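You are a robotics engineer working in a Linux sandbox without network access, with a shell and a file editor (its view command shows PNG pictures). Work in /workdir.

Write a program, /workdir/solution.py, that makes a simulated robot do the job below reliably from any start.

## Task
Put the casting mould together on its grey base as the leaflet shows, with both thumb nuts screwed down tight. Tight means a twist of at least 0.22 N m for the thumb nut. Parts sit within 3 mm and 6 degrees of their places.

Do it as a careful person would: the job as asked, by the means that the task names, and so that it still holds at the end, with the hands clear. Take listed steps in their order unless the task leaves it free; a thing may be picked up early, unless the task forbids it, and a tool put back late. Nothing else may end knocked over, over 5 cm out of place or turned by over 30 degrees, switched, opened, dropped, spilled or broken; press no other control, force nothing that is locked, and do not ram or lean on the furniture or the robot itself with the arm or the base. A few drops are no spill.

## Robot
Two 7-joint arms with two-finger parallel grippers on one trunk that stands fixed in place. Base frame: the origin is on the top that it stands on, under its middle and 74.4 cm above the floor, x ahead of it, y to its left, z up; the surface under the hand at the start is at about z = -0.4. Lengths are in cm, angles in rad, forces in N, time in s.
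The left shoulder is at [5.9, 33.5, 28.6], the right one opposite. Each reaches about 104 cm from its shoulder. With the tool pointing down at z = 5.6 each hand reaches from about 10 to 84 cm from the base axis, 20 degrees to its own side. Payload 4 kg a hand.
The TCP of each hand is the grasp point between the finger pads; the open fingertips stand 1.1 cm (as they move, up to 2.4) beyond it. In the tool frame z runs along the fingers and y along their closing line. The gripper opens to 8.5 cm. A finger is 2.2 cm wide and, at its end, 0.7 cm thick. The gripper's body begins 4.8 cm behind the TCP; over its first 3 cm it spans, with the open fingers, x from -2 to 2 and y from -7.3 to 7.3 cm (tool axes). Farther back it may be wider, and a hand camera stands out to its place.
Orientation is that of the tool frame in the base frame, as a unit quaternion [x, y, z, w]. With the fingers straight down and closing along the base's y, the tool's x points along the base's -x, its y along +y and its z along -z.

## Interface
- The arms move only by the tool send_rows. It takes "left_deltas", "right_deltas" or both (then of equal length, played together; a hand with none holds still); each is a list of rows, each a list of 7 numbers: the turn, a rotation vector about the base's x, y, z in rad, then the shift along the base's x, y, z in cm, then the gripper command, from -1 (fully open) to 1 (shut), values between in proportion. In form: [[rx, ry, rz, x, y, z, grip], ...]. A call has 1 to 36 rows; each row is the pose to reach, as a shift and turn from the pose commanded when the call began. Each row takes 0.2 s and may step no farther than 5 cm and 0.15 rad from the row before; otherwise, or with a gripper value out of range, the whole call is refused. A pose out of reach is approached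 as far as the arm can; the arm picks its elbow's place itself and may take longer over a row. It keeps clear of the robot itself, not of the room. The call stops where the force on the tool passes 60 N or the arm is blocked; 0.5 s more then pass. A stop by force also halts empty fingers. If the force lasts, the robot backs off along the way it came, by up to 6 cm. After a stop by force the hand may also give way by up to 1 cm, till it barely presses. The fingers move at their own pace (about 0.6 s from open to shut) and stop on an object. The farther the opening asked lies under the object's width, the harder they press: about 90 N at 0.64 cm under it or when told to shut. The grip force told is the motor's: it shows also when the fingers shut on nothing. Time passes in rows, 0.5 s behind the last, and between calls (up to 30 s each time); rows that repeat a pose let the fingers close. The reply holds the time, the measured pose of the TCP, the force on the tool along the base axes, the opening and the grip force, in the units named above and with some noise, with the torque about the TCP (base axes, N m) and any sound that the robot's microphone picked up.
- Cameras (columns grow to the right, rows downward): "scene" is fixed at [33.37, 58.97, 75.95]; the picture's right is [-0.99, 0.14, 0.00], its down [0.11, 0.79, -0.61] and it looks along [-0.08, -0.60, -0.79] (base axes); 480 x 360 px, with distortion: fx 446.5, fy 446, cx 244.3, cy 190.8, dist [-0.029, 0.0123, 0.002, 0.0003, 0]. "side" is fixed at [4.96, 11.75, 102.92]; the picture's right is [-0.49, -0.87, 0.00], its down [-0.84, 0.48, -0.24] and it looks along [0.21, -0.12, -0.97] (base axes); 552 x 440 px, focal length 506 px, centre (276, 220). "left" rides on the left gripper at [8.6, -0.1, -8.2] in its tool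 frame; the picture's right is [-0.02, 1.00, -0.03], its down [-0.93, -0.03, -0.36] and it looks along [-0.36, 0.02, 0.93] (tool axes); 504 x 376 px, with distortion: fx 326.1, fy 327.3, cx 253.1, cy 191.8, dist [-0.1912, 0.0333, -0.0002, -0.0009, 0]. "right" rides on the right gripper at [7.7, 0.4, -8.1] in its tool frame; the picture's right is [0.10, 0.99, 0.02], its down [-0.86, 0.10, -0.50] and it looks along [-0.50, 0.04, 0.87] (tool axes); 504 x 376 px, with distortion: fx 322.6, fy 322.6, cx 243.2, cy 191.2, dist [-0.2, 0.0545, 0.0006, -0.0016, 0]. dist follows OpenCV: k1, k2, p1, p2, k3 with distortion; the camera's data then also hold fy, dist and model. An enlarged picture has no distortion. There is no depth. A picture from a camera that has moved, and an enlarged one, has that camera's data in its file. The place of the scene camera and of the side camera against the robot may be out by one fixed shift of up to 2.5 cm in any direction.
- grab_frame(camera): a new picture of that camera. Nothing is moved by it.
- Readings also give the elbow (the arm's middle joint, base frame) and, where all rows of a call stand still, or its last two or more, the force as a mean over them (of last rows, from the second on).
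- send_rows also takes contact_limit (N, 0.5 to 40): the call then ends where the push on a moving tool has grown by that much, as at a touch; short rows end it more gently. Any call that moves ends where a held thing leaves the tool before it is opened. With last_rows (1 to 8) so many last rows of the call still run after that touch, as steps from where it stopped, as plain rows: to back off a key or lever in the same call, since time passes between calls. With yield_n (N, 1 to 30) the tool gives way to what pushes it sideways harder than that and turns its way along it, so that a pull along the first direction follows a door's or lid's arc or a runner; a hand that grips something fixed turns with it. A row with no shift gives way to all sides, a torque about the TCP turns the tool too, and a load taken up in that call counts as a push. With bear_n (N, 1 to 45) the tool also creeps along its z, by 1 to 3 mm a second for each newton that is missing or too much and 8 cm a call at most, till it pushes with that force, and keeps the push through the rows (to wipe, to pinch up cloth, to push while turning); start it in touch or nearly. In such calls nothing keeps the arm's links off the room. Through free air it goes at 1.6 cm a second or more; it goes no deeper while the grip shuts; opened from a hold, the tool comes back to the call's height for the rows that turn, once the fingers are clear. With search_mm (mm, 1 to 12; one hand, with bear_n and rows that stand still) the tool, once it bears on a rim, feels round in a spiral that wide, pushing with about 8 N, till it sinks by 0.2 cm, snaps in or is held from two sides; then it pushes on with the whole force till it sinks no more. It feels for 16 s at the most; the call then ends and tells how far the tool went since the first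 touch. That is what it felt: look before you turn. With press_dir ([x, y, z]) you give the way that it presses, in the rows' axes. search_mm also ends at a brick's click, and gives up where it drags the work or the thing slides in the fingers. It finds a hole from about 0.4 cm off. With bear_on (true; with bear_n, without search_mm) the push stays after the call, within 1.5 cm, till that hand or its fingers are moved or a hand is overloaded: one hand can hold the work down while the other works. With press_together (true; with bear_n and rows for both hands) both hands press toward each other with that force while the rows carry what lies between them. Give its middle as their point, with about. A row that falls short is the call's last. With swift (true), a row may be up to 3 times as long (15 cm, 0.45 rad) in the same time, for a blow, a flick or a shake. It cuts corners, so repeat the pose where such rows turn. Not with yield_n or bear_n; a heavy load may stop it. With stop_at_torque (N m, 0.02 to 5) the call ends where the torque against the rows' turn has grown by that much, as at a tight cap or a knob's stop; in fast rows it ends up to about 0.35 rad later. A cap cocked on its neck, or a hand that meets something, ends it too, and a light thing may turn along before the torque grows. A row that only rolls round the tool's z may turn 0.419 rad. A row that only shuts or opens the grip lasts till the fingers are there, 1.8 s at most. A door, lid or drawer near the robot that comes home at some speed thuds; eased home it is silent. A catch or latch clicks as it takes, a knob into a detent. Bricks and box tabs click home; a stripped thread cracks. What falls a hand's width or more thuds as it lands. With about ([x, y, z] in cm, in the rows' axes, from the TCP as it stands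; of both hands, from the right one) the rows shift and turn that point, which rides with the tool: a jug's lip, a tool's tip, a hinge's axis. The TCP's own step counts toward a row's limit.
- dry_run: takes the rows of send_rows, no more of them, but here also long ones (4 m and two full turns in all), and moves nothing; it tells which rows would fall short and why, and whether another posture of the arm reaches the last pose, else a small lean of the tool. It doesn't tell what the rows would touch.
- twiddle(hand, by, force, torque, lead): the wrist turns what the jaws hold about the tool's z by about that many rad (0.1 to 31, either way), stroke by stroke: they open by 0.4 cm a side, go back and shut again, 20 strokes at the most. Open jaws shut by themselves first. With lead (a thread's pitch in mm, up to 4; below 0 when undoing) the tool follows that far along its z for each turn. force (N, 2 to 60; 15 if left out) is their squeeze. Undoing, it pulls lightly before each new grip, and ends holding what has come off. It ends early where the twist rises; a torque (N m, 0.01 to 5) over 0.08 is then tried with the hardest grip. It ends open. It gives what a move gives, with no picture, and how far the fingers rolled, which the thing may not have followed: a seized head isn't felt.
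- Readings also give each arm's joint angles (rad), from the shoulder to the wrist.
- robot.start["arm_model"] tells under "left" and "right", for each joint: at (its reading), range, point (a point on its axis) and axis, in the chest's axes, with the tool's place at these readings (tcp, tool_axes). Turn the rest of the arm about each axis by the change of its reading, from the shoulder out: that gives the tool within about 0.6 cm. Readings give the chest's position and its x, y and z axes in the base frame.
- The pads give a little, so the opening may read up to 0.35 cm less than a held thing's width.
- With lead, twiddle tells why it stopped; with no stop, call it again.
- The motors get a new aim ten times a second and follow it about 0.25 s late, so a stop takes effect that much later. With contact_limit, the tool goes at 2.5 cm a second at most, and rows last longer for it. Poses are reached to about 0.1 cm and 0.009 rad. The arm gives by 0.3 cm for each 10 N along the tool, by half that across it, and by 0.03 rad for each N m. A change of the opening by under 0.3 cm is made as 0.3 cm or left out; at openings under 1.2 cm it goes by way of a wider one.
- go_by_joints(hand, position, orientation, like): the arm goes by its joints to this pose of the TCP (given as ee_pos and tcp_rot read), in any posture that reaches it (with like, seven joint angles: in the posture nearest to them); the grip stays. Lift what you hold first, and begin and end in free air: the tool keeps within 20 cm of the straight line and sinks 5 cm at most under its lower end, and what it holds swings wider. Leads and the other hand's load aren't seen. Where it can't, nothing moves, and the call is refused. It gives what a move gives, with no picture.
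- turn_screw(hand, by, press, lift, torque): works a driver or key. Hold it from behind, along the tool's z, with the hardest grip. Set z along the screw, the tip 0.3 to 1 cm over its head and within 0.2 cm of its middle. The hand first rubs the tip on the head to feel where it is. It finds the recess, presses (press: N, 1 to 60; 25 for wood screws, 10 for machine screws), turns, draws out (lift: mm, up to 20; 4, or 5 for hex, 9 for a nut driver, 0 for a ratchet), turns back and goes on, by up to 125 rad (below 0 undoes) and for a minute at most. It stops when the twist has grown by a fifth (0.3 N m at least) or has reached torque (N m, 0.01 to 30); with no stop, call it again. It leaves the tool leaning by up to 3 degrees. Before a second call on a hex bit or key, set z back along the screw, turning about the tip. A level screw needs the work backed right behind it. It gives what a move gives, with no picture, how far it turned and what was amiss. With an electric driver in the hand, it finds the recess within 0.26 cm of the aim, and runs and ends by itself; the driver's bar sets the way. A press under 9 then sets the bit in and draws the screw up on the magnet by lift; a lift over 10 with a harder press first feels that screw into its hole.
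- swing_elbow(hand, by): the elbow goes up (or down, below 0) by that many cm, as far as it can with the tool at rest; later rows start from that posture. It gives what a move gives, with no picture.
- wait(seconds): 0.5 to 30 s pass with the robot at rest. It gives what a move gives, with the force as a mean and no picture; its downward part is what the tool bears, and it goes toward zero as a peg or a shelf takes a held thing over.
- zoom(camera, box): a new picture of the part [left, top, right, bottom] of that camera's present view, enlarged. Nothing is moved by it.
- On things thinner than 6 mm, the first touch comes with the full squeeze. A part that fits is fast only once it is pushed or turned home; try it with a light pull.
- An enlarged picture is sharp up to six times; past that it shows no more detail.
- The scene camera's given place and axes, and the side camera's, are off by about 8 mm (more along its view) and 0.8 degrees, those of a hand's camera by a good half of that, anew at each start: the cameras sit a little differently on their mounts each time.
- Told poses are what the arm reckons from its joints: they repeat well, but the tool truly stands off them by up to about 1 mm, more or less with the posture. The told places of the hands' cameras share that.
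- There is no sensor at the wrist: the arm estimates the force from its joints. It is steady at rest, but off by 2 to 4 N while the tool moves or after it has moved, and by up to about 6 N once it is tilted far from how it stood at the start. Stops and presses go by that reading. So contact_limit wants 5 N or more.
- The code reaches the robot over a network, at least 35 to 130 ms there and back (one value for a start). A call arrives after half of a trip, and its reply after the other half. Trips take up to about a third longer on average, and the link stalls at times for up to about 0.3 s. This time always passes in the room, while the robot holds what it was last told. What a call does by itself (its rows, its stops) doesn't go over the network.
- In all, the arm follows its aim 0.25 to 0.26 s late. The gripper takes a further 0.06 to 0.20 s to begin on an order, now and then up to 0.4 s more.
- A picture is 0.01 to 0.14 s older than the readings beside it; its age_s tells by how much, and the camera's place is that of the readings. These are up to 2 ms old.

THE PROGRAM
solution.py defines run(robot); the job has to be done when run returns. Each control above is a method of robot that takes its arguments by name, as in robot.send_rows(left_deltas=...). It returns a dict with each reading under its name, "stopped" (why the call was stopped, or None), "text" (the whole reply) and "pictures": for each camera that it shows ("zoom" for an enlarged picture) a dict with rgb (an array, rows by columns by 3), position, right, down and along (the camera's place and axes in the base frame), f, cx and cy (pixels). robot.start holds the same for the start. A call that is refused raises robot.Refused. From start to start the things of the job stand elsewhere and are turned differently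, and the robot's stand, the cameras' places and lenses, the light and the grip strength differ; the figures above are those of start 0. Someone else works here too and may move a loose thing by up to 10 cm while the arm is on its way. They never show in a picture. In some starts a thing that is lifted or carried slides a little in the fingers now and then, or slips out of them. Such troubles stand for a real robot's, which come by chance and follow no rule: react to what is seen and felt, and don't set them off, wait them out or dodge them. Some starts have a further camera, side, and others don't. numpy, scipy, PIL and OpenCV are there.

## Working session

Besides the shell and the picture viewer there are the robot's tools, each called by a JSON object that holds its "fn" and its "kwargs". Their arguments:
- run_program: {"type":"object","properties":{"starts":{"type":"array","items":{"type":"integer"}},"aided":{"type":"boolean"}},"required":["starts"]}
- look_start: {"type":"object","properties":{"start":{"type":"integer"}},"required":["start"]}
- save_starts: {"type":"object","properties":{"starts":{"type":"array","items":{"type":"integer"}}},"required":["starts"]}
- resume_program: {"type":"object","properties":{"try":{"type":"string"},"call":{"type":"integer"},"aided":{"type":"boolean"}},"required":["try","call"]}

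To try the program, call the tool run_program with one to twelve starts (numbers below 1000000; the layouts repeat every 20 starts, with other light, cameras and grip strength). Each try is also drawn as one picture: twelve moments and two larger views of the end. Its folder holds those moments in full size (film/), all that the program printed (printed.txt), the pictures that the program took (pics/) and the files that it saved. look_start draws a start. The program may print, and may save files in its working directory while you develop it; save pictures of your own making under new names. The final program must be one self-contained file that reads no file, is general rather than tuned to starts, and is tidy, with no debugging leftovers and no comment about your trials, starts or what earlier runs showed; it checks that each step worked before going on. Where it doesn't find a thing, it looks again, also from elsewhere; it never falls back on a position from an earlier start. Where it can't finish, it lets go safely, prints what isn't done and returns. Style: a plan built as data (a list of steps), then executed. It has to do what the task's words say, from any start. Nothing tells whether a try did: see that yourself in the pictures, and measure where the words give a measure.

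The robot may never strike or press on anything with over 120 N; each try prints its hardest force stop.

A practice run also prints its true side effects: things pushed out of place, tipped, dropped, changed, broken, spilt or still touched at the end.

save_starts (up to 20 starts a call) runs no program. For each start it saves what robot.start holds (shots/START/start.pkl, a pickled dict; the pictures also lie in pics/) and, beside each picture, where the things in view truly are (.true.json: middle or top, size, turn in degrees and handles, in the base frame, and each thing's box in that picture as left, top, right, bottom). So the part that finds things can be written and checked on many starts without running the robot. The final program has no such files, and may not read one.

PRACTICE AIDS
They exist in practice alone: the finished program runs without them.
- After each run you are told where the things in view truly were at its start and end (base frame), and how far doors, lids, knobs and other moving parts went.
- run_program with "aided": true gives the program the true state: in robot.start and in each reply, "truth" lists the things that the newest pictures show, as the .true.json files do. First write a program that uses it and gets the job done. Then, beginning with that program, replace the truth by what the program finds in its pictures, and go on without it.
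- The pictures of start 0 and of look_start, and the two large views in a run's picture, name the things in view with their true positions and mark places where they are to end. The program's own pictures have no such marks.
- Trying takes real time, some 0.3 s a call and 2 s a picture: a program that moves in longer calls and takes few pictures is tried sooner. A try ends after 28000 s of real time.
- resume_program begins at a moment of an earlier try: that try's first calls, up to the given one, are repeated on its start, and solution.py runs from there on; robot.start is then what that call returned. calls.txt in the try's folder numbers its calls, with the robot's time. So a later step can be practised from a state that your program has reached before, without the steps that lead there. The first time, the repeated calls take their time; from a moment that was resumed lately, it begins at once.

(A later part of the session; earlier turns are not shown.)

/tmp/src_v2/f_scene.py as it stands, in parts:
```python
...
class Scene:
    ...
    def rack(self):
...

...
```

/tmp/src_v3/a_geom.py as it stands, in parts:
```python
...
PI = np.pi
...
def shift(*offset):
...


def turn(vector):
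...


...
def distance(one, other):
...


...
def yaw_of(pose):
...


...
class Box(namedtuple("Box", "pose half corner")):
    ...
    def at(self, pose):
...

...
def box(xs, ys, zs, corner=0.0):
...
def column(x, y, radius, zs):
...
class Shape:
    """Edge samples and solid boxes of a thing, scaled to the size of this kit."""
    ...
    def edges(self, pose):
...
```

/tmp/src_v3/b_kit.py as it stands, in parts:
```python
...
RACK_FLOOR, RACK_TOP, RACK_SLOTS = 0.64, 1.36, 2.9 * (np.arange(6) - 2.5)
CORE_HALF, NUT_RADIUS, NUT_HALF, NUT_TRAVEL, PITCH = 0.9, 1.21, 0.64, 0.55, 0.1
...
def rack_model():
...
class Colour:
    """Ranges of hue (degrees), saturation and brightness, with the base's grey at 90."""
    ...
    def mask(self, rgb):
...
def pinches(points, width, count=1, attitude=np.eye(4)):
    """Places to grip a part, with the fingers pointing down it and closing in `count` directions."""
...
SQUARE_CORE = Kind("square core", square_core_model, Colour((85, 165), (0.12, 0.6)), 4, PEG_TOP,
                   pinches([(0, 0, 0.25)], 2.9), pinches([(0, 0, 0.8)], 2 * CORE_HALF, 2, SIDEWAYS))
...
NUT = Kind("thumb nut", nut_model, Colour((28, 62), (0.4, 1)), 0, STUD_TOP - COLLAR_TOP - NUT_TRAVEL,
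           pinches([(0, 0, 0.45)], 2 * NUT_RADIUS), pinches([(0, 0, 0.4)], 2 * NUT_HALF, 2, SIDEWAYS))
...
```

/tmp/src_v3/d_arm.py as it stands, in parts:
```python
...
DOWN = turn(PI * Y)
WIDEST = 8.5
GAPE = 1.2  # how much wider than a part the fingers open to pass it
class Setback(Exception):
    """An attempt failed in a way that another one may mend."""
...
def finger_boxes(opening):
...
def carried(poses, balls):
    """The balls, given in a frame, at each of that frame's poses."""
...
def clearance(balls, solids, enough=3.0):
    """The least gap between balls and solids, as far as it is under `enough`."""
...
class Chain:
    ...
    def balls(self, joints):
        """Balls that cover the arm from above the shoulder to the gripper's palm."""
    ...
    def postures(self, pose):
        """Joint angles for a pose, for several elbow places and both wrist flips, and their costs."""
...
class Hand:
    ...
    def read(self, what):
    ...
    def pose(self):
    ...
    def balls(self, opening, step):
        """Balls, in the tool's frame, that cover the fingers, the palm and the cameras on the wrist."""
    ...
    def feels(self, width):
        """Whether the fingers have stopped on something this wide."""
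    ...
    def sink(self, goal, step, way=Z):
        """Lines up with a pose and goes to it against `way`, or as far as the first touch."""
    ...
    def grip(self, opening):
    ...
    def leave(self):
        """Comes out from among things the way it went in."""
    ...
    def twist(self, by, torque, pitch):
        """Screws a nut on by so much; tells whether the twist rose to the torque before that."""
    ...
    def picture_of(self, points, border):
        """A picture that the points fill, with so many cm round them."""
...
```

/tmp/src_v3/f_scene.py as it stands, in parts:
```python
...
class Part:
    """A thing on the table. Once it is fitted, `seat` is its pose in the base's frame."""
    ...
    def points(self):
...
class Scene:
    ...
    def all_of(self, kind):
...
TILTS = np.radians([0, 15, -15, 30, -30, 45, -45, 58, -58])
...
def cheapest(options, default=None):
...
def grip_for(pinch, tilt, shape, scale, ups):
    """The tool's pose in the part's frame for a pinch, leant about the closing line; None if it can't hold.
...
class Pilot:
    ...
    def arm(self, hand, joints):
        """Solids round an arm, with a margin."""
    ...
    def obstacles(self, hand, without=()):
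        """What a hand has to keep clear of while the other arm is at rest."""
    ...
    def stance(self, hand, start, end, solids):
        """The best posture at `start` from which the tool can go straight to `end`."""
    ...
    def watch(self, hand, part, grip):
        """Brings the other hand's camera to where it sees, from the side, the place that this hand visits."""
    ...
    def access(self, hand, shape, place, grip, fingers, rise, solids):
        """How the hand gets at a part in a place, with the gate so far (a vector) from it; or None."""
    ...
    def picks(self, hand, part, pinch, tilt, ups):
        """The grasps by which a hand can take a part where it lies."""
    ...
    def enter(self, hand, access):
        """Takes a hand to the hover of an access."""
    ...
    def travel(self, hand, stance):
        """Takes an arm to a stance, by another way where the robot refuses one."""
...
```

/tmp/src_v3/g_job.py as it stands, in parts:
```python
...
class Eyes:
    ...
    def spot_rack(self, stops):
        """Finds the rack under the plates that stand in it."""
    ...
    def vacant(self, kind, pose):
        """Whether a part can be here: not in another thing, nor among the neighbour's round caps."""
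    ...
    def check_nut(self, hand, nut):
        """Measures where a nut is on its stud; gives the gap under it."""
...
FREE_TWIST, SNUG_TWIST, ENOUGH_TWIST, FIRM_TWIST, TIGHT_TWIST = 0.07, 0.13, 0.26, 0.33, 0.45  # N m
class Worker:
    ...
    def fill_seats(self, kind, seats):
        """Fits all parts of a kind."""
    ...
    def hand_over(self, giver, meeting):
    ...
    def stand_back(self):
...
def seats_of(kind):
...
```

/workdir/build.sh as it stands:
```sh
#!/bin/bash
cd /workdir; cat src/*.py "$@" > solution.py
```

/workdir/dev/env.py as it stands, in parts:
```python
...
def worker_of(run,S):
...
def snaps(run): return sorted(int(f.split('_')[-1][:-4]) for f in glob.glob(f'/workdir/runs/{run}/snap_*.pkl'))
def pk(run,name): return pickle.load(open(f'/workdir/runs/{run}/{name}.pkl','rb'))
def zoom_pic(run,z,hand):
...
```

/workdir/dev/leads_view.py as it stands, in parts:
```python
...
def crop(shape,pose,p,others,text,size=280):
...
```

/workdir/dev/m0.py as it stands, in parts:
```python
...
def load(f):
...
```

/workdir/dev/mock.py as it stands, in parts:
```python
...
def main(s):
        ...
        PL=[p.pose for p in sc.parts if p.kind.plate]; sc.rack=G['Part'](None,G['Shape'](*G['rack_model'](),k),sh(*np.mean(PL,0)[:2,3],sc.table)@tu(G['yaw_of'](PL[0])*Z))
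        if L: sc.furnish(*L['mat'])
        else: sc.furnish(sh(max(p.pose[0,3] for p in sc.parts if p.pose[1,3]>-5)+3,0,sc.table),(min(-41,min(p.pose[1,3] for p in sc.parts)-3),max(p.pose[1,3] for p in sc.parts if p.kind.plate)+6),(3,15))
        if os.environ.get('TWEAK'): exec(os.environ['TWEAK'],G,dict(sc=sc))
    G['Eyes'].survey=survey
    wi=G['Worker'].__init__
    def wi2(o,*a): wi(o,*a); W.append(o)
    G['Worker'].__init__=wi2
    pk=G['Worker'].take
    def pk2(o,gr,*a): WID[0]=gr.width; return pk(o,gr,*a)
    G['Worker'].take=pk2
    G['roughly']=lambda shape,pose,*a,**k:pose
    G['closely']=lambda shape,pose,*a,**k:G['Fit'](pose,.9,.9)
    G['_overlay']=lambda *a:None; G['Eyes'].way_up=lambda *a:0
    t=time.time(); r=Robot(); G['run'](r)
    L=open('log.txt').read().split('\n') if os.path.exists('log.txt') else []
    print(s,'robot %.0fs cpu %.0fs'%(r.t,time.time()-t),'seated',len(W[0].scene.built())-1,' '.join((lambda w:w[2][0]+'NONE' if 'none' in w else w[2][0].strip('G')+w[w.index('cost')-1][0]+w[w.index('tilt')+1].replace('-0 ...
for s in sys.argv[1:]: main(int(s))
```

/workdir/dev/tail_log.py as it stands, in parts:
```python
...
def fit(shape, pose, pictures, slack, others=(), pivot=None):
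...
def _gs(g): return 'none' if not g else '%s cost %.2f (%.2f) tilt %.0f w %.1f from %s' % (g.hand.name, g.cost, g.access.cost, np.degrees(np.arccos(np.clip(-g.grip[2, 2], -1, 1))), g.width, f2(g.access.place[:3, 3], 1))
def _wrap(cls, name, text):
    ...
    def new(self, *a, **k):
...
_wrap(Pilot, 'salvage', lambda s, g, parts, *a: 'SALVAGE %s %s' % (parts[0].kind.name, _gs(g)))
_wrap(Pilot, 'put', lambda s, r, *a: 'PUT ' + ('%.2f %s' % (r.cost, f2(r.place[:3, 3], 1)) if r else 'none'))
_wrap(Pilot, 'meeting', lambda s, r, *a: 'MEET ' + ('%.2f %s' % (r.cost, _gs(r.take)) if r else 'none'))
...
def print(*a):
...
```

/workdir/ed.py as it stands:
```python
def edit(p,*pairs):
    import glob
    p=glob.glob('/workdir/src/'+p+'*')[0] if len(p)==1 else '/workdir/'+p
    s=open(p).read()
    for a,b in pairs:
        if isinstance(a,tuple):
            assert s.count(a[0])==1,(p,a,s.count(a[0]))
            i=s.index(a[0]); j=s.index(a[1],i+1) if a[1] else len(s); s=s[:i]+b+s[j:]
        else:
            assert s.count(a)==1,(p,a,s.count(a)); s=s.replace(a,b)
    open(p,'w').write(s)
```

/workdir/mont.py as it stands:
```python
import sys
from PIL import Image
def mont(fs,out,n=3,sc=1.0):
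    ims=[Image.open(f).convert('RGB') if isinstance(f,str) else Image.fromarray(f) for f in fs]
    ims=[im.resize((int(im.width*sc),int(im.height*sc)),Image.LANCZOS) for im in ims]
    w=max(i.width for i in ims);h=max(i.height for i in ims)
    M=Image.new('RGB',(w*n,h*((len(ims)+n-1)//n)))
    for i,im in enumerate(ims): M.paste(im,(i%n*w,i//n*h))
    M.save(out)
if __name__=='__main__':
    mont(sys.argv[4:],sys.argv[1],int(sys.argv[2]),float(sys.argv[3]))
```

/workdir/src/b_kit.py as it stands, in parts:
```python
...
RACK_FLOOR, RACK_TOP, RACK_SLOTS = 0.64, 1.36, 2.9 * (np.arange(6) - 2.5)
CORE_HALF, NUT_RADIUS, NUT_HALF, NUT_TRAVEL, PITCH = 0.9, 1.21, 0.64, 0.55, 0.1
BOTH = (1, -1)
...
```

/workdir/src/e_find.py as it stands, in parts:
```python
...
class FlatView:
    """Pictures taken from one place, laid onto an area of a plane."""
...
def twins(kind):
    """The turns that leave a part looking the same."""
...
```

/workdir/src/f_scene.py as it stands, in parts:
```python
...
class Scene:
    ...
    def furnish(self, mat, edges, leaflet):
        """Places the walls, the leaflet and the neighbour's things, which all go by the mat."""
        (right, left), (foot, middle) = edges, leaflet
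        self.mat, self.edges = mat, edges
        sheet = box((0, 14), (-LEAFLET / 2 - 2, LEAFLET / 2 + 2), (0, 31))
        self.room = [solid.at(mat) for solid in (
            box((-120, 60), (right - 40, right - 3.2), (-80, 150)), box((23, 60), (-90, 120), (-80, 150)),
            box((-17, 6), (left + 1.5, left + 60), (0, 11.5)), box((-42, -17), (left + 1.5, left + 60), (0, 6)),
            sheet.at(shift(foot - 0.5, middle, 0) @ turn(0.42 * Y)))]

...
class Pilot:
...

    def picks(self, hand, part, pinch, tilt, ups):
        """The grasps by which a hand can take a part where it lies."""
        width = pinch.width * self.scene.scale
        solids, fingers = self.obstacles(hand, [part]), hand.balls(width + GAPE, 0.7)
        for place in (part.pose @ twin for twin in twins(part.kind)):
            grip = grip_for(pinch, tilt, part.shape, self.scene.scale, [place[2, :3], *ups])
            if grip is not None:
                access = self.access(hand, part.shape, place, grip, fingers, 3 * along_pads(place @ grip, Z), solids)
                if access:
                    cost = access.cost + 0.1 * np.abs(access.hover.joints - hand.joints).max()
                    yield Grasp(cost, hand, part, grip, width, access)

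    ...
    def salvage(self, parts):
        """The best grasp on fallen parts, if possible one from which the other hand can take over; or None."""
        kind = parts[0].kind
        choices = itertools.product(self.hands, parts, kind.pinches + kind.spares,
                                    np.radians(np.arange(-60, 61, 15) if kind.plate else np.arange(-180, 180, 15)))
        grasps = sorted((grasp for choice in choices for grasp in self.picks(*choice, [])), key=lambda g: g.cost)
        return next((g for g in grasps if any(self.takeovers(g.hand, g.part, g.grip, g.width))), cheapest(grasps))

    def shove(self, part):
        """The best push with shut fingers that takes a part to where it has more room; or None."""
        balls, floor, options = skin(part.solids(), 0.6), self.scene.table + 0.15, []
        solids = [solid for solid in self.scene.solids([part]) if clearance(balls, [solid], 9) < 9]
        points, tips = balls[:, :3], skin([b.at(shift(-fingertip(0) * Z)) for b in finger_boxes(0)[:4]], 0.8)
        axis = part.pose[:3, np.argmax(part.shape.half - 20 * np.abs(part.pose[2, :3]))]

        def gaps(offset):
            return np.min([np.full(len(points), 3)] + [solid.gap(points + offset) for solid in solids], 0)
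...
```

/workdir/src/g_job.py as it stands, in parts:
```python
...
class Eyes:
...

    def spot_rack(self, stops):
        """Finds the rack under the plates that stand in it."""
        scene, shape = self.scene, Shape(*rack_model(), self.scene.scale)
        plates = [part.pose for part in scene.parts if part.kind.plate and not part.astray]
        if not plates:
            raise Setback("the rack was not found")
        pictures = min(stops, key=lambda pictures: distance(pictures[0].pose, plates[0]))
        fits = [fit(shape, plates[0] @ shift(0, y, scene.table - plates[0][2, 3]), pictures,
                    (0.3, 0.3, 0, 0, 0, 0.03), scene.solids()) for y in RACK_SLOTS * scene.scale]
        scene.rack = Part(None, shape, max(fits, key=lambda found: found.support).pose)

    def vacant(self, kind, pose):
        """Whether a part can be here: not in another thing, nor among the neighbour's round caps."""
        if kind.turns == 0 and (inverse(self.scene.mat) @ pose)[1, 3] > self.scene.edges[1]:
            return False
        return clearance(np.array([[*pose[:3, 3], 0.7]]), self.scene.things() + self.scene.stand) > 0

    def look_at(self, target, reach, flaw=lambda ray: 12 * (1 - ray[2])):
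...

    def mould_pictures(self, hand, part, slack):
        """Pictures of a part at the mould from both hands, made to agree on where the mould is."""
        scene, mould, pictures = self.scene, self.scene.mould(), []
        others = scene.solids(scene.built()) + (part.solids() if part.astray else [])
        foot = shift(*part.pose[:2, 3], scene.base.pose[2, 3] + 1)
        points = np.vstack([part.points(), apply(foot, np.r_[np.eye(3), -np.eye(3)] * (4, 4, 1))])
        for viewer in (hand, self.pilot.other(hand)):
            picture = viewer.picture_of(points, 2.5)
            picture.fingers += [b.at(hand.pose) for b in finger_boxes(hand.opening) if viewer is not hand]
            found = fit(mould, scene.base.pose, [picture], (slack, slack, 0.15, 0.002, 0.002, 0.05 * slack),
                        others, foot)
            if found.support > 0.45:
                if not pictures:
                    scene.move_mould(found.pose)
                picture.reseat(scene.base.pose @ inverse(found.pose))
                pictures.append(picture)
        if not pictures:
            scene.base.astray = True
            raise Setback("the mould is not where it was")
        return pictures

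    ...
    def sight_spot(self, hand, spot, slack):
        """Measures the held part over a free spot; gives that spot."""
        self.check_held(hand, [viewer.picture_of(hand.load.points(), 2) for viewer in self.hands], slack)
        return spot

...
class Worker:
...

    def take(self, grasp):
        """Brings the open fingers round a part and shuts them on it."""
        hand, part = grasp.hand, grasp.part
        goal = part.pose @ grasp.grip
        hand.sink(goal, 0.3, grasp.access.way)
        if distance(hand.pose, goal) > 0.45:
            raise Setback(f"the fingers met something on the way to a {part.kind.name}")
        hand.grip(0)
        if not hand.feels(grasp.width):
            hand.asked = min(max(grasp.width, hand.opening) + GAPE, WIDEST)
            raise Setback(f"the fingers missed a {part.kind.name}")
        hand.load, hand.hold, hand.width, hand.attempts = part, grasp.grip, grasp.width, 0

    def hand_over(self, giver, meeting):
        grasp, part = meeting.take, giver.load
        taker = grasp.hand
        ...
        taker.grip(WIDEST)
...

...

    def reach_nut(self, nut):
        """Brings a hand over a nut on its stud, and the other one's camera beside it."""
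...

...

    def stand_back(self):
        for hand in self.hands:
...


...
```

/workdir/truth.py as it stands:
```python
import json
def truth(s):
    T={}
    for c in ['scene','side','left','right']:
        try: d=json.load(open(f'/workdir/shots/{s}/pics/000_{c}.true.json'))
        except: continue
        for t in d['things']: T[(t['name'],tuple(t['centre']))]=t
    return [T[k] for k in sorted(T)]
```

View /workdir/v/a.png

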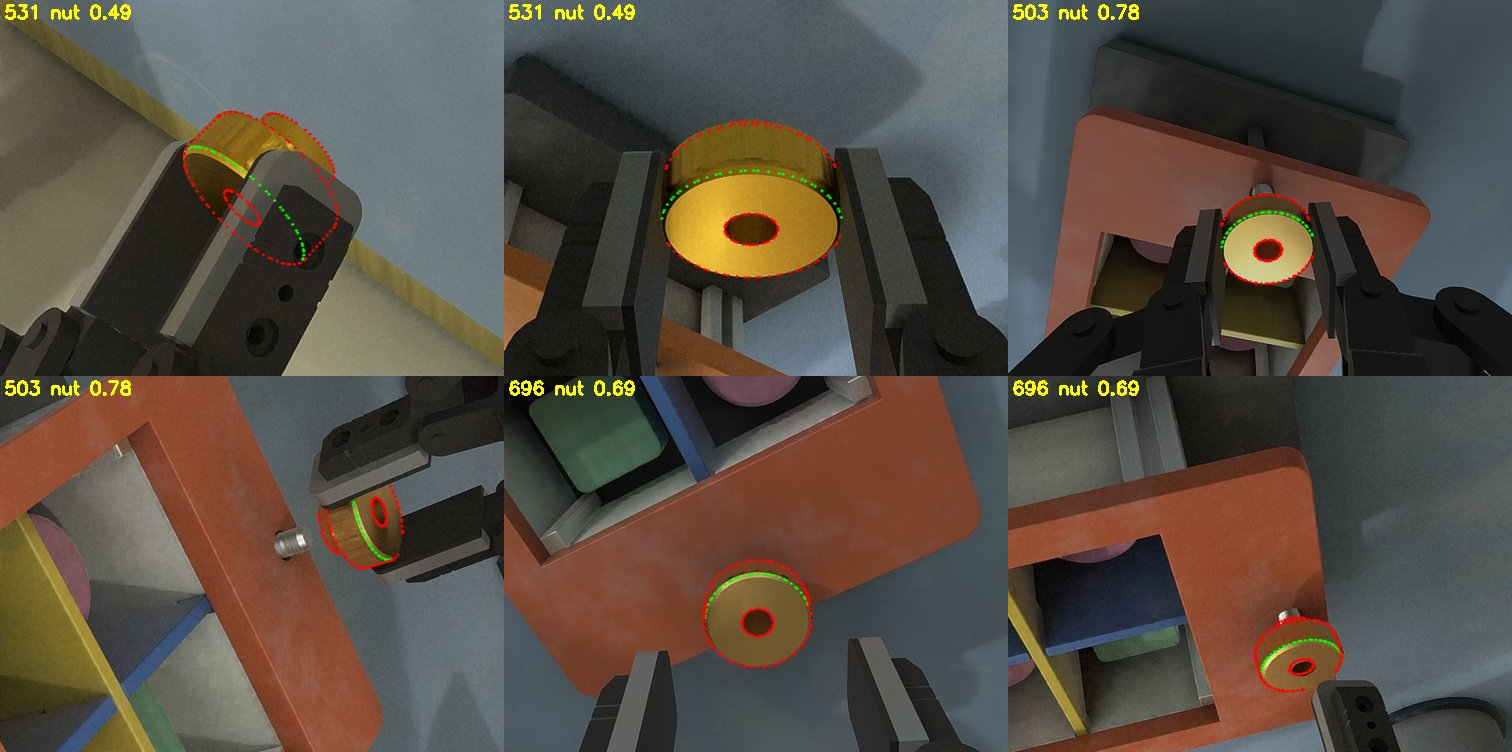

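```bash
cd /workdir && cat > /tmp/e1.py <<'EOF'
from ed import edit
edit('b', ("0.9, 1.21, 0.64, 0.55, 0.1", "0.9, 1.21, 0.64, 0.62, 0.1"))
edit('f',
 ("""            box((-17, 6), (left + 1.5, left + 60), (0, 11.5)), box((-42, -17), (left + 1.5, left + 60), (0, 6)),
""", """            box((-16, 0), (left + 2.5, left + 60), (0, 11.5)), box((-42, -22), (left + 1.2, left + 60), (0, 6)),
            box((-22, 0), (left + 1.5, left + 60), (0, 2.5)), box((0, 23), (left + 13, left + 60), (0, 31)),
"""),
 ('''    def picks(self, hand, part, pinch, tilt, ups):''', '''    def picks(self, hand, part, pinch, tilt, ups=(), solids=None):'''),
 ("solids, fingers = self.obstacles(hand, [part]), hand.balls(width + GAPE, 0.7)\n        for place in (part.pose",
  "solids, fingers = solids or self.obstacles(hand, [part]), hand.balls(width + GAPE, 0.7)\n        for place in (part.pose"),
 ("self.picks(*choice, [])", "self.picks(*choice)"),
 ('''    def shove(self, part):''', '''    def brace(self, grasp, part):
        """The best grasp of the other hand on a part while this grasp's hand rolls all round; or None."""
        hand, body = grasp.hand, grasp.hand.body()
        x, y, z = (grasp.part.pose @ grasp.grip)[:3, 3]
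        rolling = column(x, y, max(np.hypot(*body.T[:2]) + body[:, 3]) + 1, (z + 4, z + 24))
        solids = self.scene.solids([part]) + self.arm(hand, grasp.access.hover.joints) + [rolling]
        return cheapest(brace for tilt in TILTS
                        for brace in self.picks(self.other(hand), part, part.kind.pinches[0], tilt, (), solids))

    def shove(self, part):'''))
edit('g',
 (('''    def spot_rack(self, stops):''', '''    def vacant('''), '''    def spot_rack(self, stops):
        """Finds the rack under the plates; a plate that is not in it is to be looked for there."""
        scene, shape = self.scene, Shape(*rack_model(), self.scene.scale)
        plates = [part for part in scene.parts if part.kind.plate]
        poses = [plate.pose for plate in plates if not plate.astray]
        if len(poses) < 3:
            raise Setback("the rack was not found")
        inner = min(poses, key=lambda pose: sum(distance(pose, other) for other in poses))
        pictures = min(stops, key=lambda pictures: distance(pictures[0].pose, inner))
        fits = [fit(shape, inner @ shift(0, y, scene.table - inner[2, 3]), pictures,
                    (0.3, 0.3, 0, 0, 0, 0.03), scene.solids()) for y in RACK_SLOTS * scene.scale]
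        scene.rack = Part(None, shape, max(fits, key=lambda found: found.support).pose)
        for plate in plates:
            if plate.astray or distance(plate.pose, scene.rack.pose) > shape.reach:
                plate.pose, plate.astray = scene.rack.pose, True

'''),
 ('''    def mould_pictures(self, hand, part, slack):''', '''    def pictures_at(self, hand, points, border):
        """Pictures of something at a hand's fingers, by its own camera and by the other one."""
        own, other = (viewer.picture_of(points, border) for viewer in (hand, self.pilot.other(hand)))
        other.fingers += own.fingers
        return [own, other]

    def mould_pictures(self, hand, part, slack):'''),
 ('''        for viewer in (hand, self.pilot.other(hand)):
            picture = viewer.picture_of(points, 2.5)
            picture.fingers += [b.at(hand.pose) for b in finger_boxes(hand.opening) if viewer is not hand]
''', '''        for picture in self.pictures_at(hand, points, 2.5):
'''),
 ("[viewer.picture_of(hand.load.points(), 2) for viewer in self.hands]", "self.pictures_at(hand, hand.load.points(), 2)"),
 (('''    def reach_nut(self, nut):''', '''    def stand_back(self):'''), '''    def nut_grasps(self, nut):
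        """The best grasp of each hand that can turn a nut on its stud."""
        grasps = [grasp for hand in self.hands if (grasp := cheapest(self.pilot.picks(hand, nut, NUT.pinches[0], 0)))]
        if not grasps:
            raise Setback("a thumb nut can't be reached")
        return grasps

    def reach_nut(self, grasp):
        grasp.hand.width = grasp.width
        grasp.hand.grip(grasp.width + GAPE)
        self.pilot.enter(grasp.hand, grasp.access)

    def turn_nut(self, grasp, by, torque):
        hand, middle = grasp.hand, (grasp.part.pose @ grasp.grip)[:3, 3]
        hand.sink(shift(middle) @ turn(yaw_of(hand.pose @ DOWN) * Z) @ DOWN, 0.3)
        return hand.twist(by, torque, PITCH * self.scene.scale)

    def run_down(self, gap):
        """Runs the nuts down to that far above the collar: one tightened alone would lever it up."""
        self.fill_seats(NUT, seats_of(NUT))
        for nut in self.scene.all_of(NUT):
            for torque in (FREE_TWIST, FREE_TWIST, SNUG_TWIST):
                grasp = cheapest(self.nut_grasps(nut))
                self.reach_nut(grasp)
                self.pilot.watch(grasp.hand, nut, grasp.grip)
                way = self.eyes.check_nut(grasp.hand, nut) - gap
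                held = self.turn_nut(grasp, 2 * PI * way / (PITCH * self.scene.scale), torque)
                grasp.hand.leave()
                if self.eyes.check_nut(grasp.hand, nut) < (4 if held else 2) * gap:
                    break
            else:
                raise Setback("a thumb nut does not go down")

    def hold_fast(self, brace):
        """Shuts a hand on a fitted nut, so that the mould can't turn along with the other one."""
        hand = brace.hand
        hand.grip(brace.width + GAPE)
        self.pilot.travel(hand, brace.access.hover)
        hand.visit = brace.access
        self.eyes.check_nut(hand, brace.part)
        self.shut_on(brace)
        hand.asked = brace.width + GAPE

    def tighten(self, *torques):
        """Turns each nut till it holds against the first of the torques that the fingers don't slip under."""
        self.fill_seats(NUT, seats_of(NUT))
        for nut, other in itertools.permutations(self.scene.all_of(NUT)):
            pairs = [(grasp, self.pilot.brace(grasp, other)) for grasp in self.nut_grasps(nut)]
            grasp, brace = min(pairs, key=lambda pair: sum(each.cost if each else 50 for each in pair))
            self.reach_nut(grasp)
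            if brace:
                self.hold_fast(brace)
            self.eyes.check_nut(grasp.hand, nut)
            held = any(self.turn_nut(grasp, 8, torque) for torque in (torques if brace else torques[-1:]))
            grasp.hand.leave()
            self.pilot.other(grasp.hand).leave()
            if not held:
                raise Setback("a thumb nut is not tight yet")
            if self.eyes.check_nut(grasp.hand, nut) > 0.25:
                raise Setback("a thumb nut is stuck above the collar")

'''),
 (('''    def take(self, grasp):''', '''    def hand_over('''), '''    def shut_on(self, grasp):
        """Brings the open fingers round a part and shuts them on it."""
        hand, part = grasp.hand, grasp.part
        goal = part.pose @ grasp.grip
        hand.sink(goal, 0.3, grasp.access.way)
        if distance(hand.pose, goal) > 0.45:
            raise Setback(f"the fingers met something on the way to a {part.kind.name}")
        hand.grip(0)
        if not hand.feels(grasp.width):
            hand.asked = min(max(grasp.width, hand.opening) + GAPE, WIDEST)
            raise Setback(f"the fingers missed a {part.kind.name}")

    def take(self, grasp):
        self.shut_on(grasp)
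        hand = grasp.hand
        hand.load, hand.hold, hand.width, hand.attempts = grasp.part, grasp.grip, grasp.width, 0

'''),
 ('''        hand = brace.hand
        hand.grip(brace.width + GAPE)
''', '''        hand, brace.part.pose = brace.hand, brace.access.place
        hand.grip(brace.width + GAPE)
'''))
edit('dev/mock.py', ("pk=G['Worker'].take", "pk=G['Worker'].shut_on"), ("G['Worker'].take=pk2", "G['Worker'].shut_on=pk2"),
 ("'SALV' in l or", "'SALV' in l or 'BRACE' in l or"))
edit('dev/tail_log.py', ("_wrap(Pilot, 'put',", "_wrap(Pilot, 'brace', lambda s, g, *a: 'BRACE nut %s' % _gs(g))\n_wrap(Pilot, 'put',"))
EOF
PYTHONPATH=. python3 /tmp/e1.py && for s in 12 13 14 16 17 18; do cp runs/024_start$s/layout.pkl dev/layouts/$s.pkl; done; ./build.sh dev/tail_log.py && (timeout 560 python3 dev/mock.py 14 12 0 1 2 3 4 5 & timeout 560 python3 dev/mock.py 17 16 6 7 8 9 10 11; wait) | grep -v "^The mould"
```

```text
17 robot 1208s cpu 40s seated 17 r0:0.9 r0:2.2 r0:0.7 r0:0.8 r0:0.8 l15:1.2 r15:1.8 r0:2.6 r0:1.3 r0:1.4 r15:1.7 l30:4.0 r0:1.5 l0:1.2 l0:2.2 l0:0.2 r0:0.2 Br15:1.6 Bl15:2.1 Br15:1.8 Bl15:1.8 Br15:1.7 Bl15:2.3 Br15:1.8 Bl15:1.6 Br15:1.7 Bl15:2.3 Br15:1.9 Bl15:1.8
set the square cores on their pegs: a square core can't be reached
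set the square cores on their pegs: no square core was found
Not done: set the square cores on their pegs; set the round cores on their pegs; stand the posts in their sockets; slide the walls into the posts; hang the blue divider in the walls; cross it with the yellow divider; lay the collar over the studs; start the thumb nuts on the studs; run both nuts down to the collar; draw both nuts snug; tighten both nuts; try that both nuts hold; take the hands clear
14 robot 174s cpu 61s seated 1 r0:1.9 GNONE GNONE SNONE
16 robot 1192s cpu 38s seated 17 r0:0.7 l0:3.6 r0:0.6 r0:0.6 r0:0.7 l0:1.2 l15:1.2 r30:3.7 r15:1.3 r15:1.5 r15:1.8 l30:3.0 l0:1.1 l0:1.3 l0:1.9 r0:0.1 GNONE l15:1.2 r0:0.3 BNONE Bl15:1.7 Br15:1.6 Bl45:3.2 BNONE Bl0:2.0 Br15:1.5 Bl45:3.2 BNONE Bl0:2.2 Br0:1.5 Bl45:3.2
12 robot 1219s cpu 38s seated 17 l0:1.4 l15:2.1 l0:0.6 r0:0.6 r0:0.7 r0:0.8 r15:1.4 r30:2.5 r0:0.8 r0:1.0 r30:3.0 GNONE l45:5.8 r15:3.7 r0:1.3 l0:1.5 l0:2.3 r0:0.2 r0:0.8 Br0:1.2 Bl45:3.1 Br58:4.2 Bl30:2.3 Br15:1.5 Bl30:3.2 Br58:4.3 Bl15:2.0 Br15:1.5 Bl30:3.2 Br58:4.3 Bl15:2.2
6 robot 1184s cpu 40s seated 17 r0:0.8 r0:0.9 r0:0.8 r0:0.9 r0:0.8 r0:1.0 r15:1.3 l45:4.0 r15:1.9 r15:2.0 l0:2.1 l15:2.9 l0:1.8 l0:1.0 r0:2.3 l0:0.2 r0:0.2 BNONE Bl30:2.3 Br15:1.7 Bl58:3.7 BNONE Bl30:2.2 Br15:1.7 Bl58:3.7 BNONE Bl30:2.3 Br15:1.7 Bl58:3.7
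0 robot 1163s cpu 35s seated 17 r0:1.1 r15:2.3 r0:0.9 r0:1.2 r0:1.1 l0:1.1 r15:2.0 r30:2.5 r0:1.2 r0:1.3 r0:1.7 r0:1.8 l0:0.8 l0:1.0 l0:2.1 r0:0.1 r0:0.8 Br15:1.8 Bl58:4.4 BNONE Bl15:2.3 Br15:1.9 Bl58:4.4 BNONE Bl15:2.2 Br15:1.9 Bl58:4.4 BNONE Bl30:2.5
7 robot 1239s cpu 44s seated 17 r0:0.7 r0:0.8 l0:0.5 l0:0.5 r0:0.6 r0:0.6 r0:0.7 l30:3.2 r0:0.5 r0:0.3 r0:1.0 r0:1.3 l0:0.6 l0:0.3 r0:2.0 l0:1.8 GNONE r15:1.1 r0:0.5 Br45:3.1 Bl15:1.3 Br0:1.2 Bl45:2.9 Br45:3.2 Bl0:1.2 Br15:1.4 Bl45:2.8 Br45:3.2 Bl0:1.4 Br15:1.4 Bl45:2.9
8 robot 1243s cpu 38s seated 17 l0:0.4 r0:0.4 r0:0.4 l30:3.0 l0:0.4 r0:0.5 r15:1.5 l15:2.2 r0:0.3 r0:0.2 r0:0.8 r0:1.2 l0:0.3 l0:0.2 r0:2.2 l0:0.2 r0:0.2 Br58:3.0 Bl0:0.8 Br0:0.6 Bl45:2.7 Br58:3.2 Bl0:0.8 Br0:0.8 Bl45:2.7 Br58:3.2 Bl0:0.8 Br0:0.9 Bl45:2.7
tighten both nuts: the left arm found no free way
Not done: tighten both nuts; try that both nuts hold; take the hands clear
1 robot 1343s cpu 153s seated 17 r0:0.7 r15:2.3 r0:0.7 r15:1.9 r0:0.9 r0:0.9 r0:1.6 l30:3.0 r15:1.4 r15:1.9 r15:2.3 l30:3.6 l0:2.3 l0:1.5 l0:2.3 l0:0.1 r0:1.8 BNONE Bl30:2.1 Bl58:3.6 BNONE Bl30:2.3 BNONE Bl30:2.3 BNONE Bl30:2.3 BNONE Bl30:2.3 BNONE Bl30:2.3 BNONE Bl30:2.3 BNONE Bl30:2.3 Bl58:3.6 BNONE Bl30:2.2 Bl58:3.6 BNONE Bl30:2.2 Bl58:3.6 BNONE Bl30:2.2 Bl58:3.6 BNONE Bl30:2.2 Bl58:3.6 BNONE Bl30:2.2 Bl58:3.6
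2 robot 1186s cpu 38s seated 17 r0:0.9 l0:0.9 r0:0.8 l0:1.6 l0:0.9 r0:0.9 r15:1.2 r15:1.5 r0:0.7 r0:0.8 r0:1.5 r0:1.7 l0:0.8 l0:1.4 l0:2.1 r0:0.2 GNONE l30:2.2 l0:0.1 BNONE Bl15:2.1 Br15:1.7 Bl58:5.0 BNONE Bl15:2.1 Br15:1.7 Bl58:5.0 BNONE Bl15:2.1 Br15:1.7 Bl58:5.0
tighten both nuts: the left arm found no free way
take the hands clear: the left arm found no free way
Not done: tighten both nuts; try that both nuts hold; take the hands clear
3 robot 1044s cpu 150s seated 17 r0:0.5 r0:0.6 r0:0.8 l0:1.7 l0:0.6 r0:0.5 r0:0.7 l15:1.5 r15:1.9 r15:2.2 l0:2.3 l30:3.5 l0:1.4 l0:2.0 r0:2.1 l0:0.7 r0:2.2 BNONE Bl15:1.8 Bl58:5.0 BNONE Bl15:2.0 BNONE Bl30:2.1 BNONE Bl15:2.0 BNONE Bl15:2.0 BNONE Bl15:2.0 BNONE Bl15:2.0 BNONE Bl15:2.0 BNONE Bl15:2.0 BNONE Bl15:2.0 BNONE Bl15:2.0 BNONE Bl15:2.0 BNONE Bl15:2.0
tighten both nuts: the left arm found no free way
try that both nuts hold: the left arm found no free way
take the hands clear: the left arm found no free way
Not done: try that both nuts hold; take the hands clear
9 robot 1223s cpu 296s seated 17 r0:1.0 r0:1.0 r0:0.8 r0:0.9 r0:0.9 r0:1.0 r0:1.1 r30:4.6 r0:1.4 r0:1.6 r15:2.0 r30:3.4 r15:1.9 l0:1.7 r15:2.5 l0:1.1 GNONE l0:0.9 r0:0.2 BNONE Bl30:2.7 Bl45:4.0 BNONE Bl30:2.9 BNONE Bl30:2.9 BNONE Bl30:2.9 BNONE Bl30:2.9 BNONE Bl30:2.9 BNONE Bl30:2.9 BNONE Bl30:2.9 BNONE Bl30:2.9 BNONE Bl30:2.9 Bl45:4.0 BNONE Bl30:2.8 Bl45:4.0 BNONE Bl30:2.8 Bl45:4.0 BNONE Bl30:2.9 BNONE Bl30:2.9 BNONE Bl30:2.9 BNONE Bl30:2.9 BNONE Bl30:2.9 BNONE Bl30:2.9 BNONE Bl30:2.9 BNONE Bl30:2.9 BNONE Bl30:2.9 BNONE Bl30:2.9 BNONE Bl30:2.9 BNONE Bl30:2.9
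4 robot 1266s cpu 38s seated 17 l0:0.5 r0:0.5 r0:0.4 r15:1.6 r0:0.5 l0:0.5 r0:0.5 r0:1.1 r0:0.3 r0:0.2 r0:0.9 r0:1.5 l0:0.5 r0:0.9 r0:2.0 l0:0.2 GNONE r30:2.6 r0:1.0 Br0:0.6 Bl45:2.6 Br45:2.8 Bl0:1.4 Br0:1.0 Bl45:2.7 Br45:2.7 Bl0:1.4 Br0:0.6 Bl45:2.7 Br45:2.7 Bl0:1.7
```

```bash
cd /workdir && grep -n -m1 -B22 -A6 "no free way" /tmp/mock3/log.txt | grep -v " fit " | sed -E 's/F 0,0,0 //' | cut -c1-170; cat > dev/t2.py <<'EOF'
exec(open('/workdir/dev/env.py').read())
run='024_start14'; S=pk(run,'snap_76'); w=worker_of(run,S); sc=w.scene
part=[p for p in sc.all_of(SQUARE_CORE) if p.seat is None][0]; part.astray=False; print(part.pose[:3,3])
for hand in w.hands:
  for tilt in TILTS:
    out=[]
    for tw in twins(part.kind):
        place=part.pose@tw; pinch=part.kind.pinches[0]; grip=grip_for(pinch,tilt,part.shape,sc.scale,[Z]); tool=place@grip
        f=hand.balls(pinch.width*sc.scale+GAPE,.7); sol=w.pilot.obstacles(hand,[part])
        g=[clearance(carried([tool],f),[s]) for s in sol]; i=int(np.argmin(g))
        out.append('%5.1f #%d %4.1f %4.1f'%(g[i],i-len(sc.stand),hand.chain.postures(tool)[1].min(),w.pilot.stance(hand,tool,tool,sol).cost))
    print(hand.name,round(np.degrees(tilt)),' | '.join(out))
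EOF
python3 dev/t2.py
```

```text
684-502 987   L send_ 14x 0.49,0.26,-4.00 {'contact_limit': 8} -> 25.64,10.24,10.22 w 4.34 g 0  T 0.00,0.00,0.00 
685-502 987 SINK 0,0,0  F 0,0,0
686-503 988   L send_ 1x 0.00,0.00,0.00  -> 25.64,10.24,10.22 w 3.14 g 0   
690-505 988 NUTGAP 0.055 cpu 0.0
691-506 991   R send_ 14x 0.00,0.00,-4.00 {'contact_limit': 8} -> 25.07,30.55,10.70 w 4.34 g 0  T 0.00,0.00,0.00 
692-506 991 SINK 0,0,0  F 0,0,0
693-507 1023   R twidd  {'by': 8.0, 'torque': 0.13, 'lead': 1.2958963282937366} -> 25.07,30.55,10.70 w 4.10 g 0  T 0.00,0.00,0.00 
694-508 1024   R send_ 1x 0.00,0.00,0.00  -> 25.07,30.55,10.70 w 4.34 g 0   
695-509 1025   R send_ 4x 0.00,0.00,3.00  -> 25.07,30.55,13.70 w 4.34 g 0   
696-510 1026   R send_ 1x 0.00,0.00,1.00  -> 25.07,30.55,14.70 w 4.34 g 0   
697-511 1027   L send_ 1x 0.00,0.00,0.00  -> 25.64,10.24,10.22 w 4.34 g 0   
698-512 1028   L send_ 4x 0.00,0.00,3.00  -> 25.64,10.24,13.22 w 4.34 g 0   
699-513 1029   L send_ 1x -0.49,-0.26,1.00  -> 25.16,9.98,14.22 w 4.34 g 0   
703-515 1029 NUTGAP 0.000 cpu 0.0
704-515 1029 BRACE nut none cpu 1.3
705-515 1029 BRACE nut left cost 2.02 (1.83) tilt 15 w 3.1 from 25.1,30.6,8.6 cpu 0.7
706:515 1029 SETBACK the left arm found no free way
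707-515 1029 BRACE nut none cpu 1.3
708-515 1029 BRACE nut left cost 2.14 (1.96) tilt 30 w 3.1 from 25.1,30.6,8.6 cpu 0.7
709-515 1029 SETBACK the left arm found no free way
710-515 1029 BRACE nut none cpu 1.3
711-515 1029 BRACE nut left cost 2.02 (1.83) tilt 15 w 3.1 from 25.1,30.6,8.6 cpu 0.7
712-515 1029 SETBACK the left arm found no free way
[40.946 43.674  0.839]
left 0  -1.9 #2  0.0  inf |  -3.0 #6  0.0  inf |  -1.9 #2  0.0  inf |  -2.1 #2  0.0  inf
left 15  -1.4 #2  0.2  1.9 |  -3.7 #2  0.2  inf |  -1.4 #2  1.1  2.2 |  -2.0 #6  0.1  inf
left -15  -1.4 #2  1.1  2.2 |  -5.3 #6  0.1  inf |  -1.4 #2  0.0  1.7 |  -4.5 #2  0.2  inf
left 30  -0.9 #2  0.2  2.2 |  -5.6 #2  0.3  inf |  -0.4 #2  inf  inf |  -3.9 #6  0.1  inf
left -30  -1.8 #42  inf  inf |  -7.5 #6  0.1  inf |  -0.9 #2  0.0  2.0 |  -7.5 #2  0.2  inf
left 45  -0.2 #4  0.3  inf |  -6.9 #2  0.4  inf |  -2.1 #48  inf  inf |  -6.1 #6  0.2  inf
left -45  -3.0 #42  inf  inf |  -8.5 #6  0.1  inf |  -0.2 #4  0.0  inf |  -6.5 #2  0.2  inf
left 58  -0.2 #4  0.4  inf |  -7.9 #2  0.4  inf |  -2.3 #45  inf  inf |  -9.2 #6  0.2  inf
left -58  -3.3 #21  inf  inf |  -9.2 #6  0.1  inf |  -0.5 #5  0.3  inf |  -7.9 #2  0.2  inf
right 0  -1.9 #2  inf  inf |  -3.5 #6  inf  inf |  -1.9 #2  inf  inf |  -2.8 #2  inf  inf
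right 15  -1.4 #2  inf  inf |  -3.7 #2  inf  inf |  -1.4 #2  inf  inf |  -2.0 #6  inf  inf
right -15  -1.4 #2  inf  inf |  -5.6 #6  inf  inf |  -1.4 #2  inf  inf |  -5.2 #2  inf  inf
right 30  -0.9 #2  inf  inf |  -5.6 #2  inf  inf |  -0.4 #2  0.6  1.0 |  -3.9 #6  inf  inf
right -30  -1.9 #42  0.6  1.0 |  -7.2 #6  inf  inf |  -0.9 #2  inf  inf |  -8.1 #2  inf  inf
right 45  -0.2 #4  inf  inf |  -6.9 #2  inf  inf |  -2.1 #48  0.2  inf |  -6.1 #6  inf  inf
right -45  -2.9 #40  0.2  inf |  -8.5 #6  inf  inf |  -0.2 #4  inf  inf |  -6.1 #2  inf  inf
right 58  -0.2 #4  inf  inf |  -7.9 #2  inf  inf |  -2.3 #45  0.3  inf |  -9.2 #6  inf  inf
right -58  -3.1 #21  0.3  inf |  -9.2 #6  inf  inf |  -0.5 #5  inf  inf |  -7.9 #2  inf  inf
```

```bash
cd /workdir && python3 -c "
from truth import truth
import numpy as np
for s in range(20):
    A,B=truth(s),truth(s+20); o=[]
    for a in A:
        d=min([np.linalg.norm(np.subtract(a['centre'],b['centre'])[:2]) for b in B if b['name']==a['name']] or [99]); o.append('%.0f'%d)
    print(s,' '.join(o))
for s in (14,34): print([(t['centre'],t['yaw']) for t in truth(s) if t['name']=='square core'])
"; ls shots/14/pics; python3 - <<'EOF'
from PIL import Image
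import glob
ims=[Image.open(glob.glob(f'/workdir/shots/{s}/pics/*scene.png')[0]).convert('RGB').crop((0,200,240,360)).resize((600,400),Image.BICUBIC) for s in (14,34,0,20)]
o=Image.new('RGB',(1200,800))
for i,m in enumerate(ims): o.paste(m,(i%2*600,i//2*400))
o.save('/workdir/v/a.png')
EOF
```

```text
0 0 0 0 0 0 0 0 0 0 0 0 0 0 0 0 0
1 0 0 0 0 0 0 0 0 0 0 0 0 0 0 0 0
2 0 0 0 0 0 0 0 0 0 0 0 0 0 0 0 0
3 0 0 0 0 0 0 0 0 0 0 0 0 0 0 0 0
4 0 0 0 0 0 0 0 0 0 0 0 0 0 0 0 0
5 0 0 0 0 0 0 0 0 0 0 0 0 0 0 0 0
6 0 0 0 0 0 0 0 0 0 0 0 0 0 0 0 0
7 0 0 0 0 0 0 0 0 0 0 0 0 0 0 0 0
8 0 0 0 0 0 0 0 0 0 0 0 0 0 0 0 0
9 0 0 0 0 0 0 0 0 0 0 0 0 0 0 0 0
10 0 0 0 0 0 0 0 0 0 0 0 0 0 0 0 0
11 0 0 0 0 0 0 0 0 0 0 0 0 0 0 0 0
12 0 0 0 0 0 0 0 0 0 0 0 0 0 0 0 0
13 0 0 0 0 0 0 0 0 0 0 0 0 0 0 0 0
14 0 0 0 0 0 0 0 0 0 0 0 0 0 0 0 0
15 0 0 0 0 0 0 0 0 0 0 0 0 0 0 0 0
16 0 0 0 0 0 0 0 0 0 0 0 0 0 0 0 0
17 0 0 0 0 0 0 0 0 0 0 0 0 0 0 0 0
18 0 0 0 0 0 0 0 0 0 0 0 0 0 0 0 0
19 0 0 0 0 0 0 0 0 0 0 0 0 0 0 0 0
[([12.7, 4.5, 0.9], 171.0), ([41.0, 43.6, 0.9], -140.0)]
[([12.6, 4.5, 0.9], 171.0), ([40.9, 43.6, 0.9], -140.0)]
000_left.json
000_left.png
000_left.true.json
000_right.json
000_right.png
000_right.true.json
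000_scene.json
000_scene.png
000_scene.true.json
000_side.json
000_side.png
000_side.true.json
```

View /workdir/v/a.png

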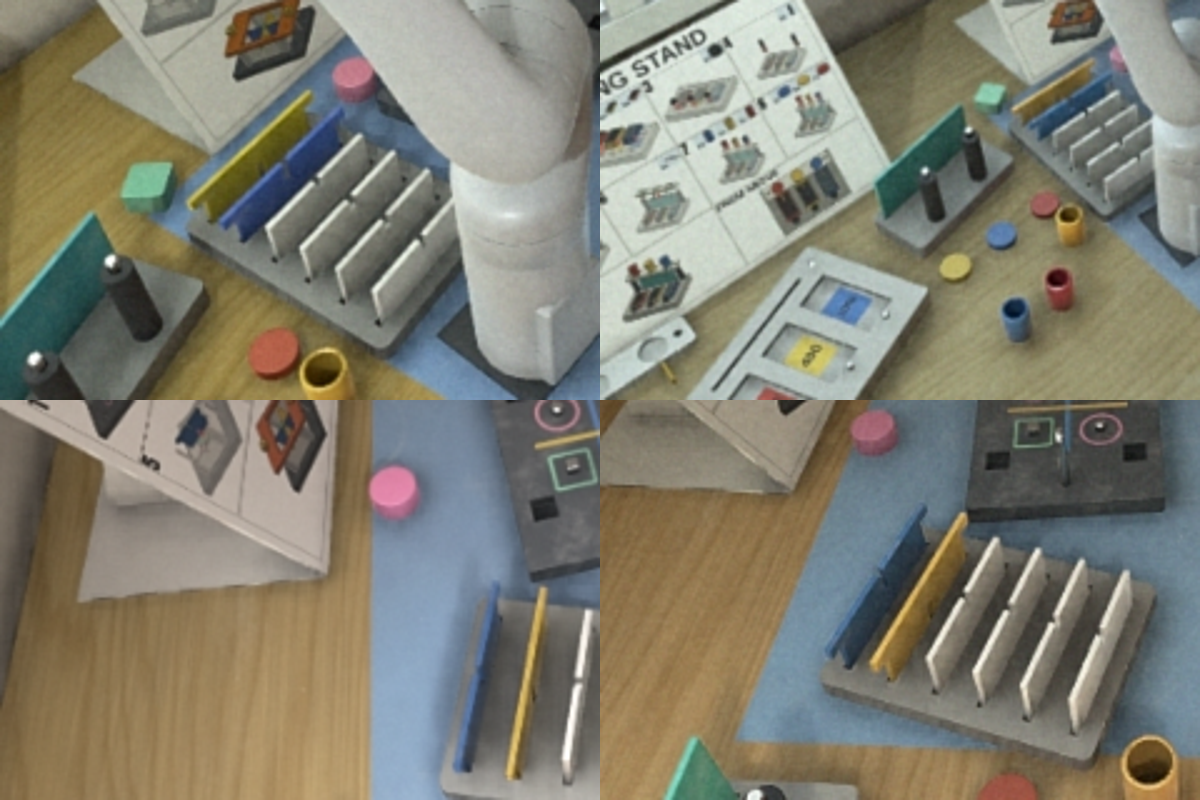

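```bash
cd /workdir && cat > dev/t2.py <<'EOF'
exec(open('/workdir/dev/env.py').read())
ims=[]
WOOD=Colour((5,65),(0.24,1))
for run in sys.argv[1:]:
    S=pk(run,'snap_%d'%snaps(run)[0]); w=worker_of(run,S); sc=w.scene
    pics=[zoom_pic(run,z,w.hands[0]) for z in range(12,16)]
    v=FlatView(pics,sc.mat@shift(0,sc.edges[1],2),0.15,[(-14,-2),(4,14)])
    im=np.ascontiguousarray(v.rgb.clip(0,255).astype(np.uint8)); h=cv2.cvtColor(v.rgb,cv2.COLOR_RGB2HSV); m=WOOD.mask(v.rgb)
    print(run[4:],np.percentile(h[m][:,0],(2,98)).round(),np.percentile(h[m][:,1],(2,50)).round(2),end='; ')
    ims.append(np.hstack([im,np.dstack([m*255]*3).astype(np.uint8)])[::-1])
Image.fromarray(np.vstack([np.hstack(ims[i:i+6]) for i in range(0,len(ims),6)])).save('v/a.png')
EOF
python3 dev/t2.py 018_start{0,1,2,3,4,6} 021_start{5,7,8,9,10,11} 024_start{12,13,14,16,17,18}
```

```text
start0 [30. 40.] [0.25 0.39]; start1 [31. 36.] [0.27 0.39]; start2 [32. 39.] [0.29 0.46]; start3 [36. 41.] [0.34 0.45]; start4 [32. 38.] [0.29 0.42]; start6 [35. 43.] [0.26 0.37]; start5 [23. 39.] [0.26 0.33]; start7 [27. 40.] [0.27 0.36]; start8 [30. 44.] [0.26 0.36]; start9 [21. 28.] [0.32 0.4 ]; start10 [27. 37.] [0.3  0.35]; start11 [42. 48.] [0.31 0.37]; start12 [19. 27.] [0.3 0.4]; start13 [30. 35.] [0.3  0.46]; start14 [37. 48.] [0.28 0.51]; start16 [38. 42.] [0.28 0.34]; start17 [27. 33.] [0.27 0.4 ]; start18 [43. 49.] [0.28 0.39]; 
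```

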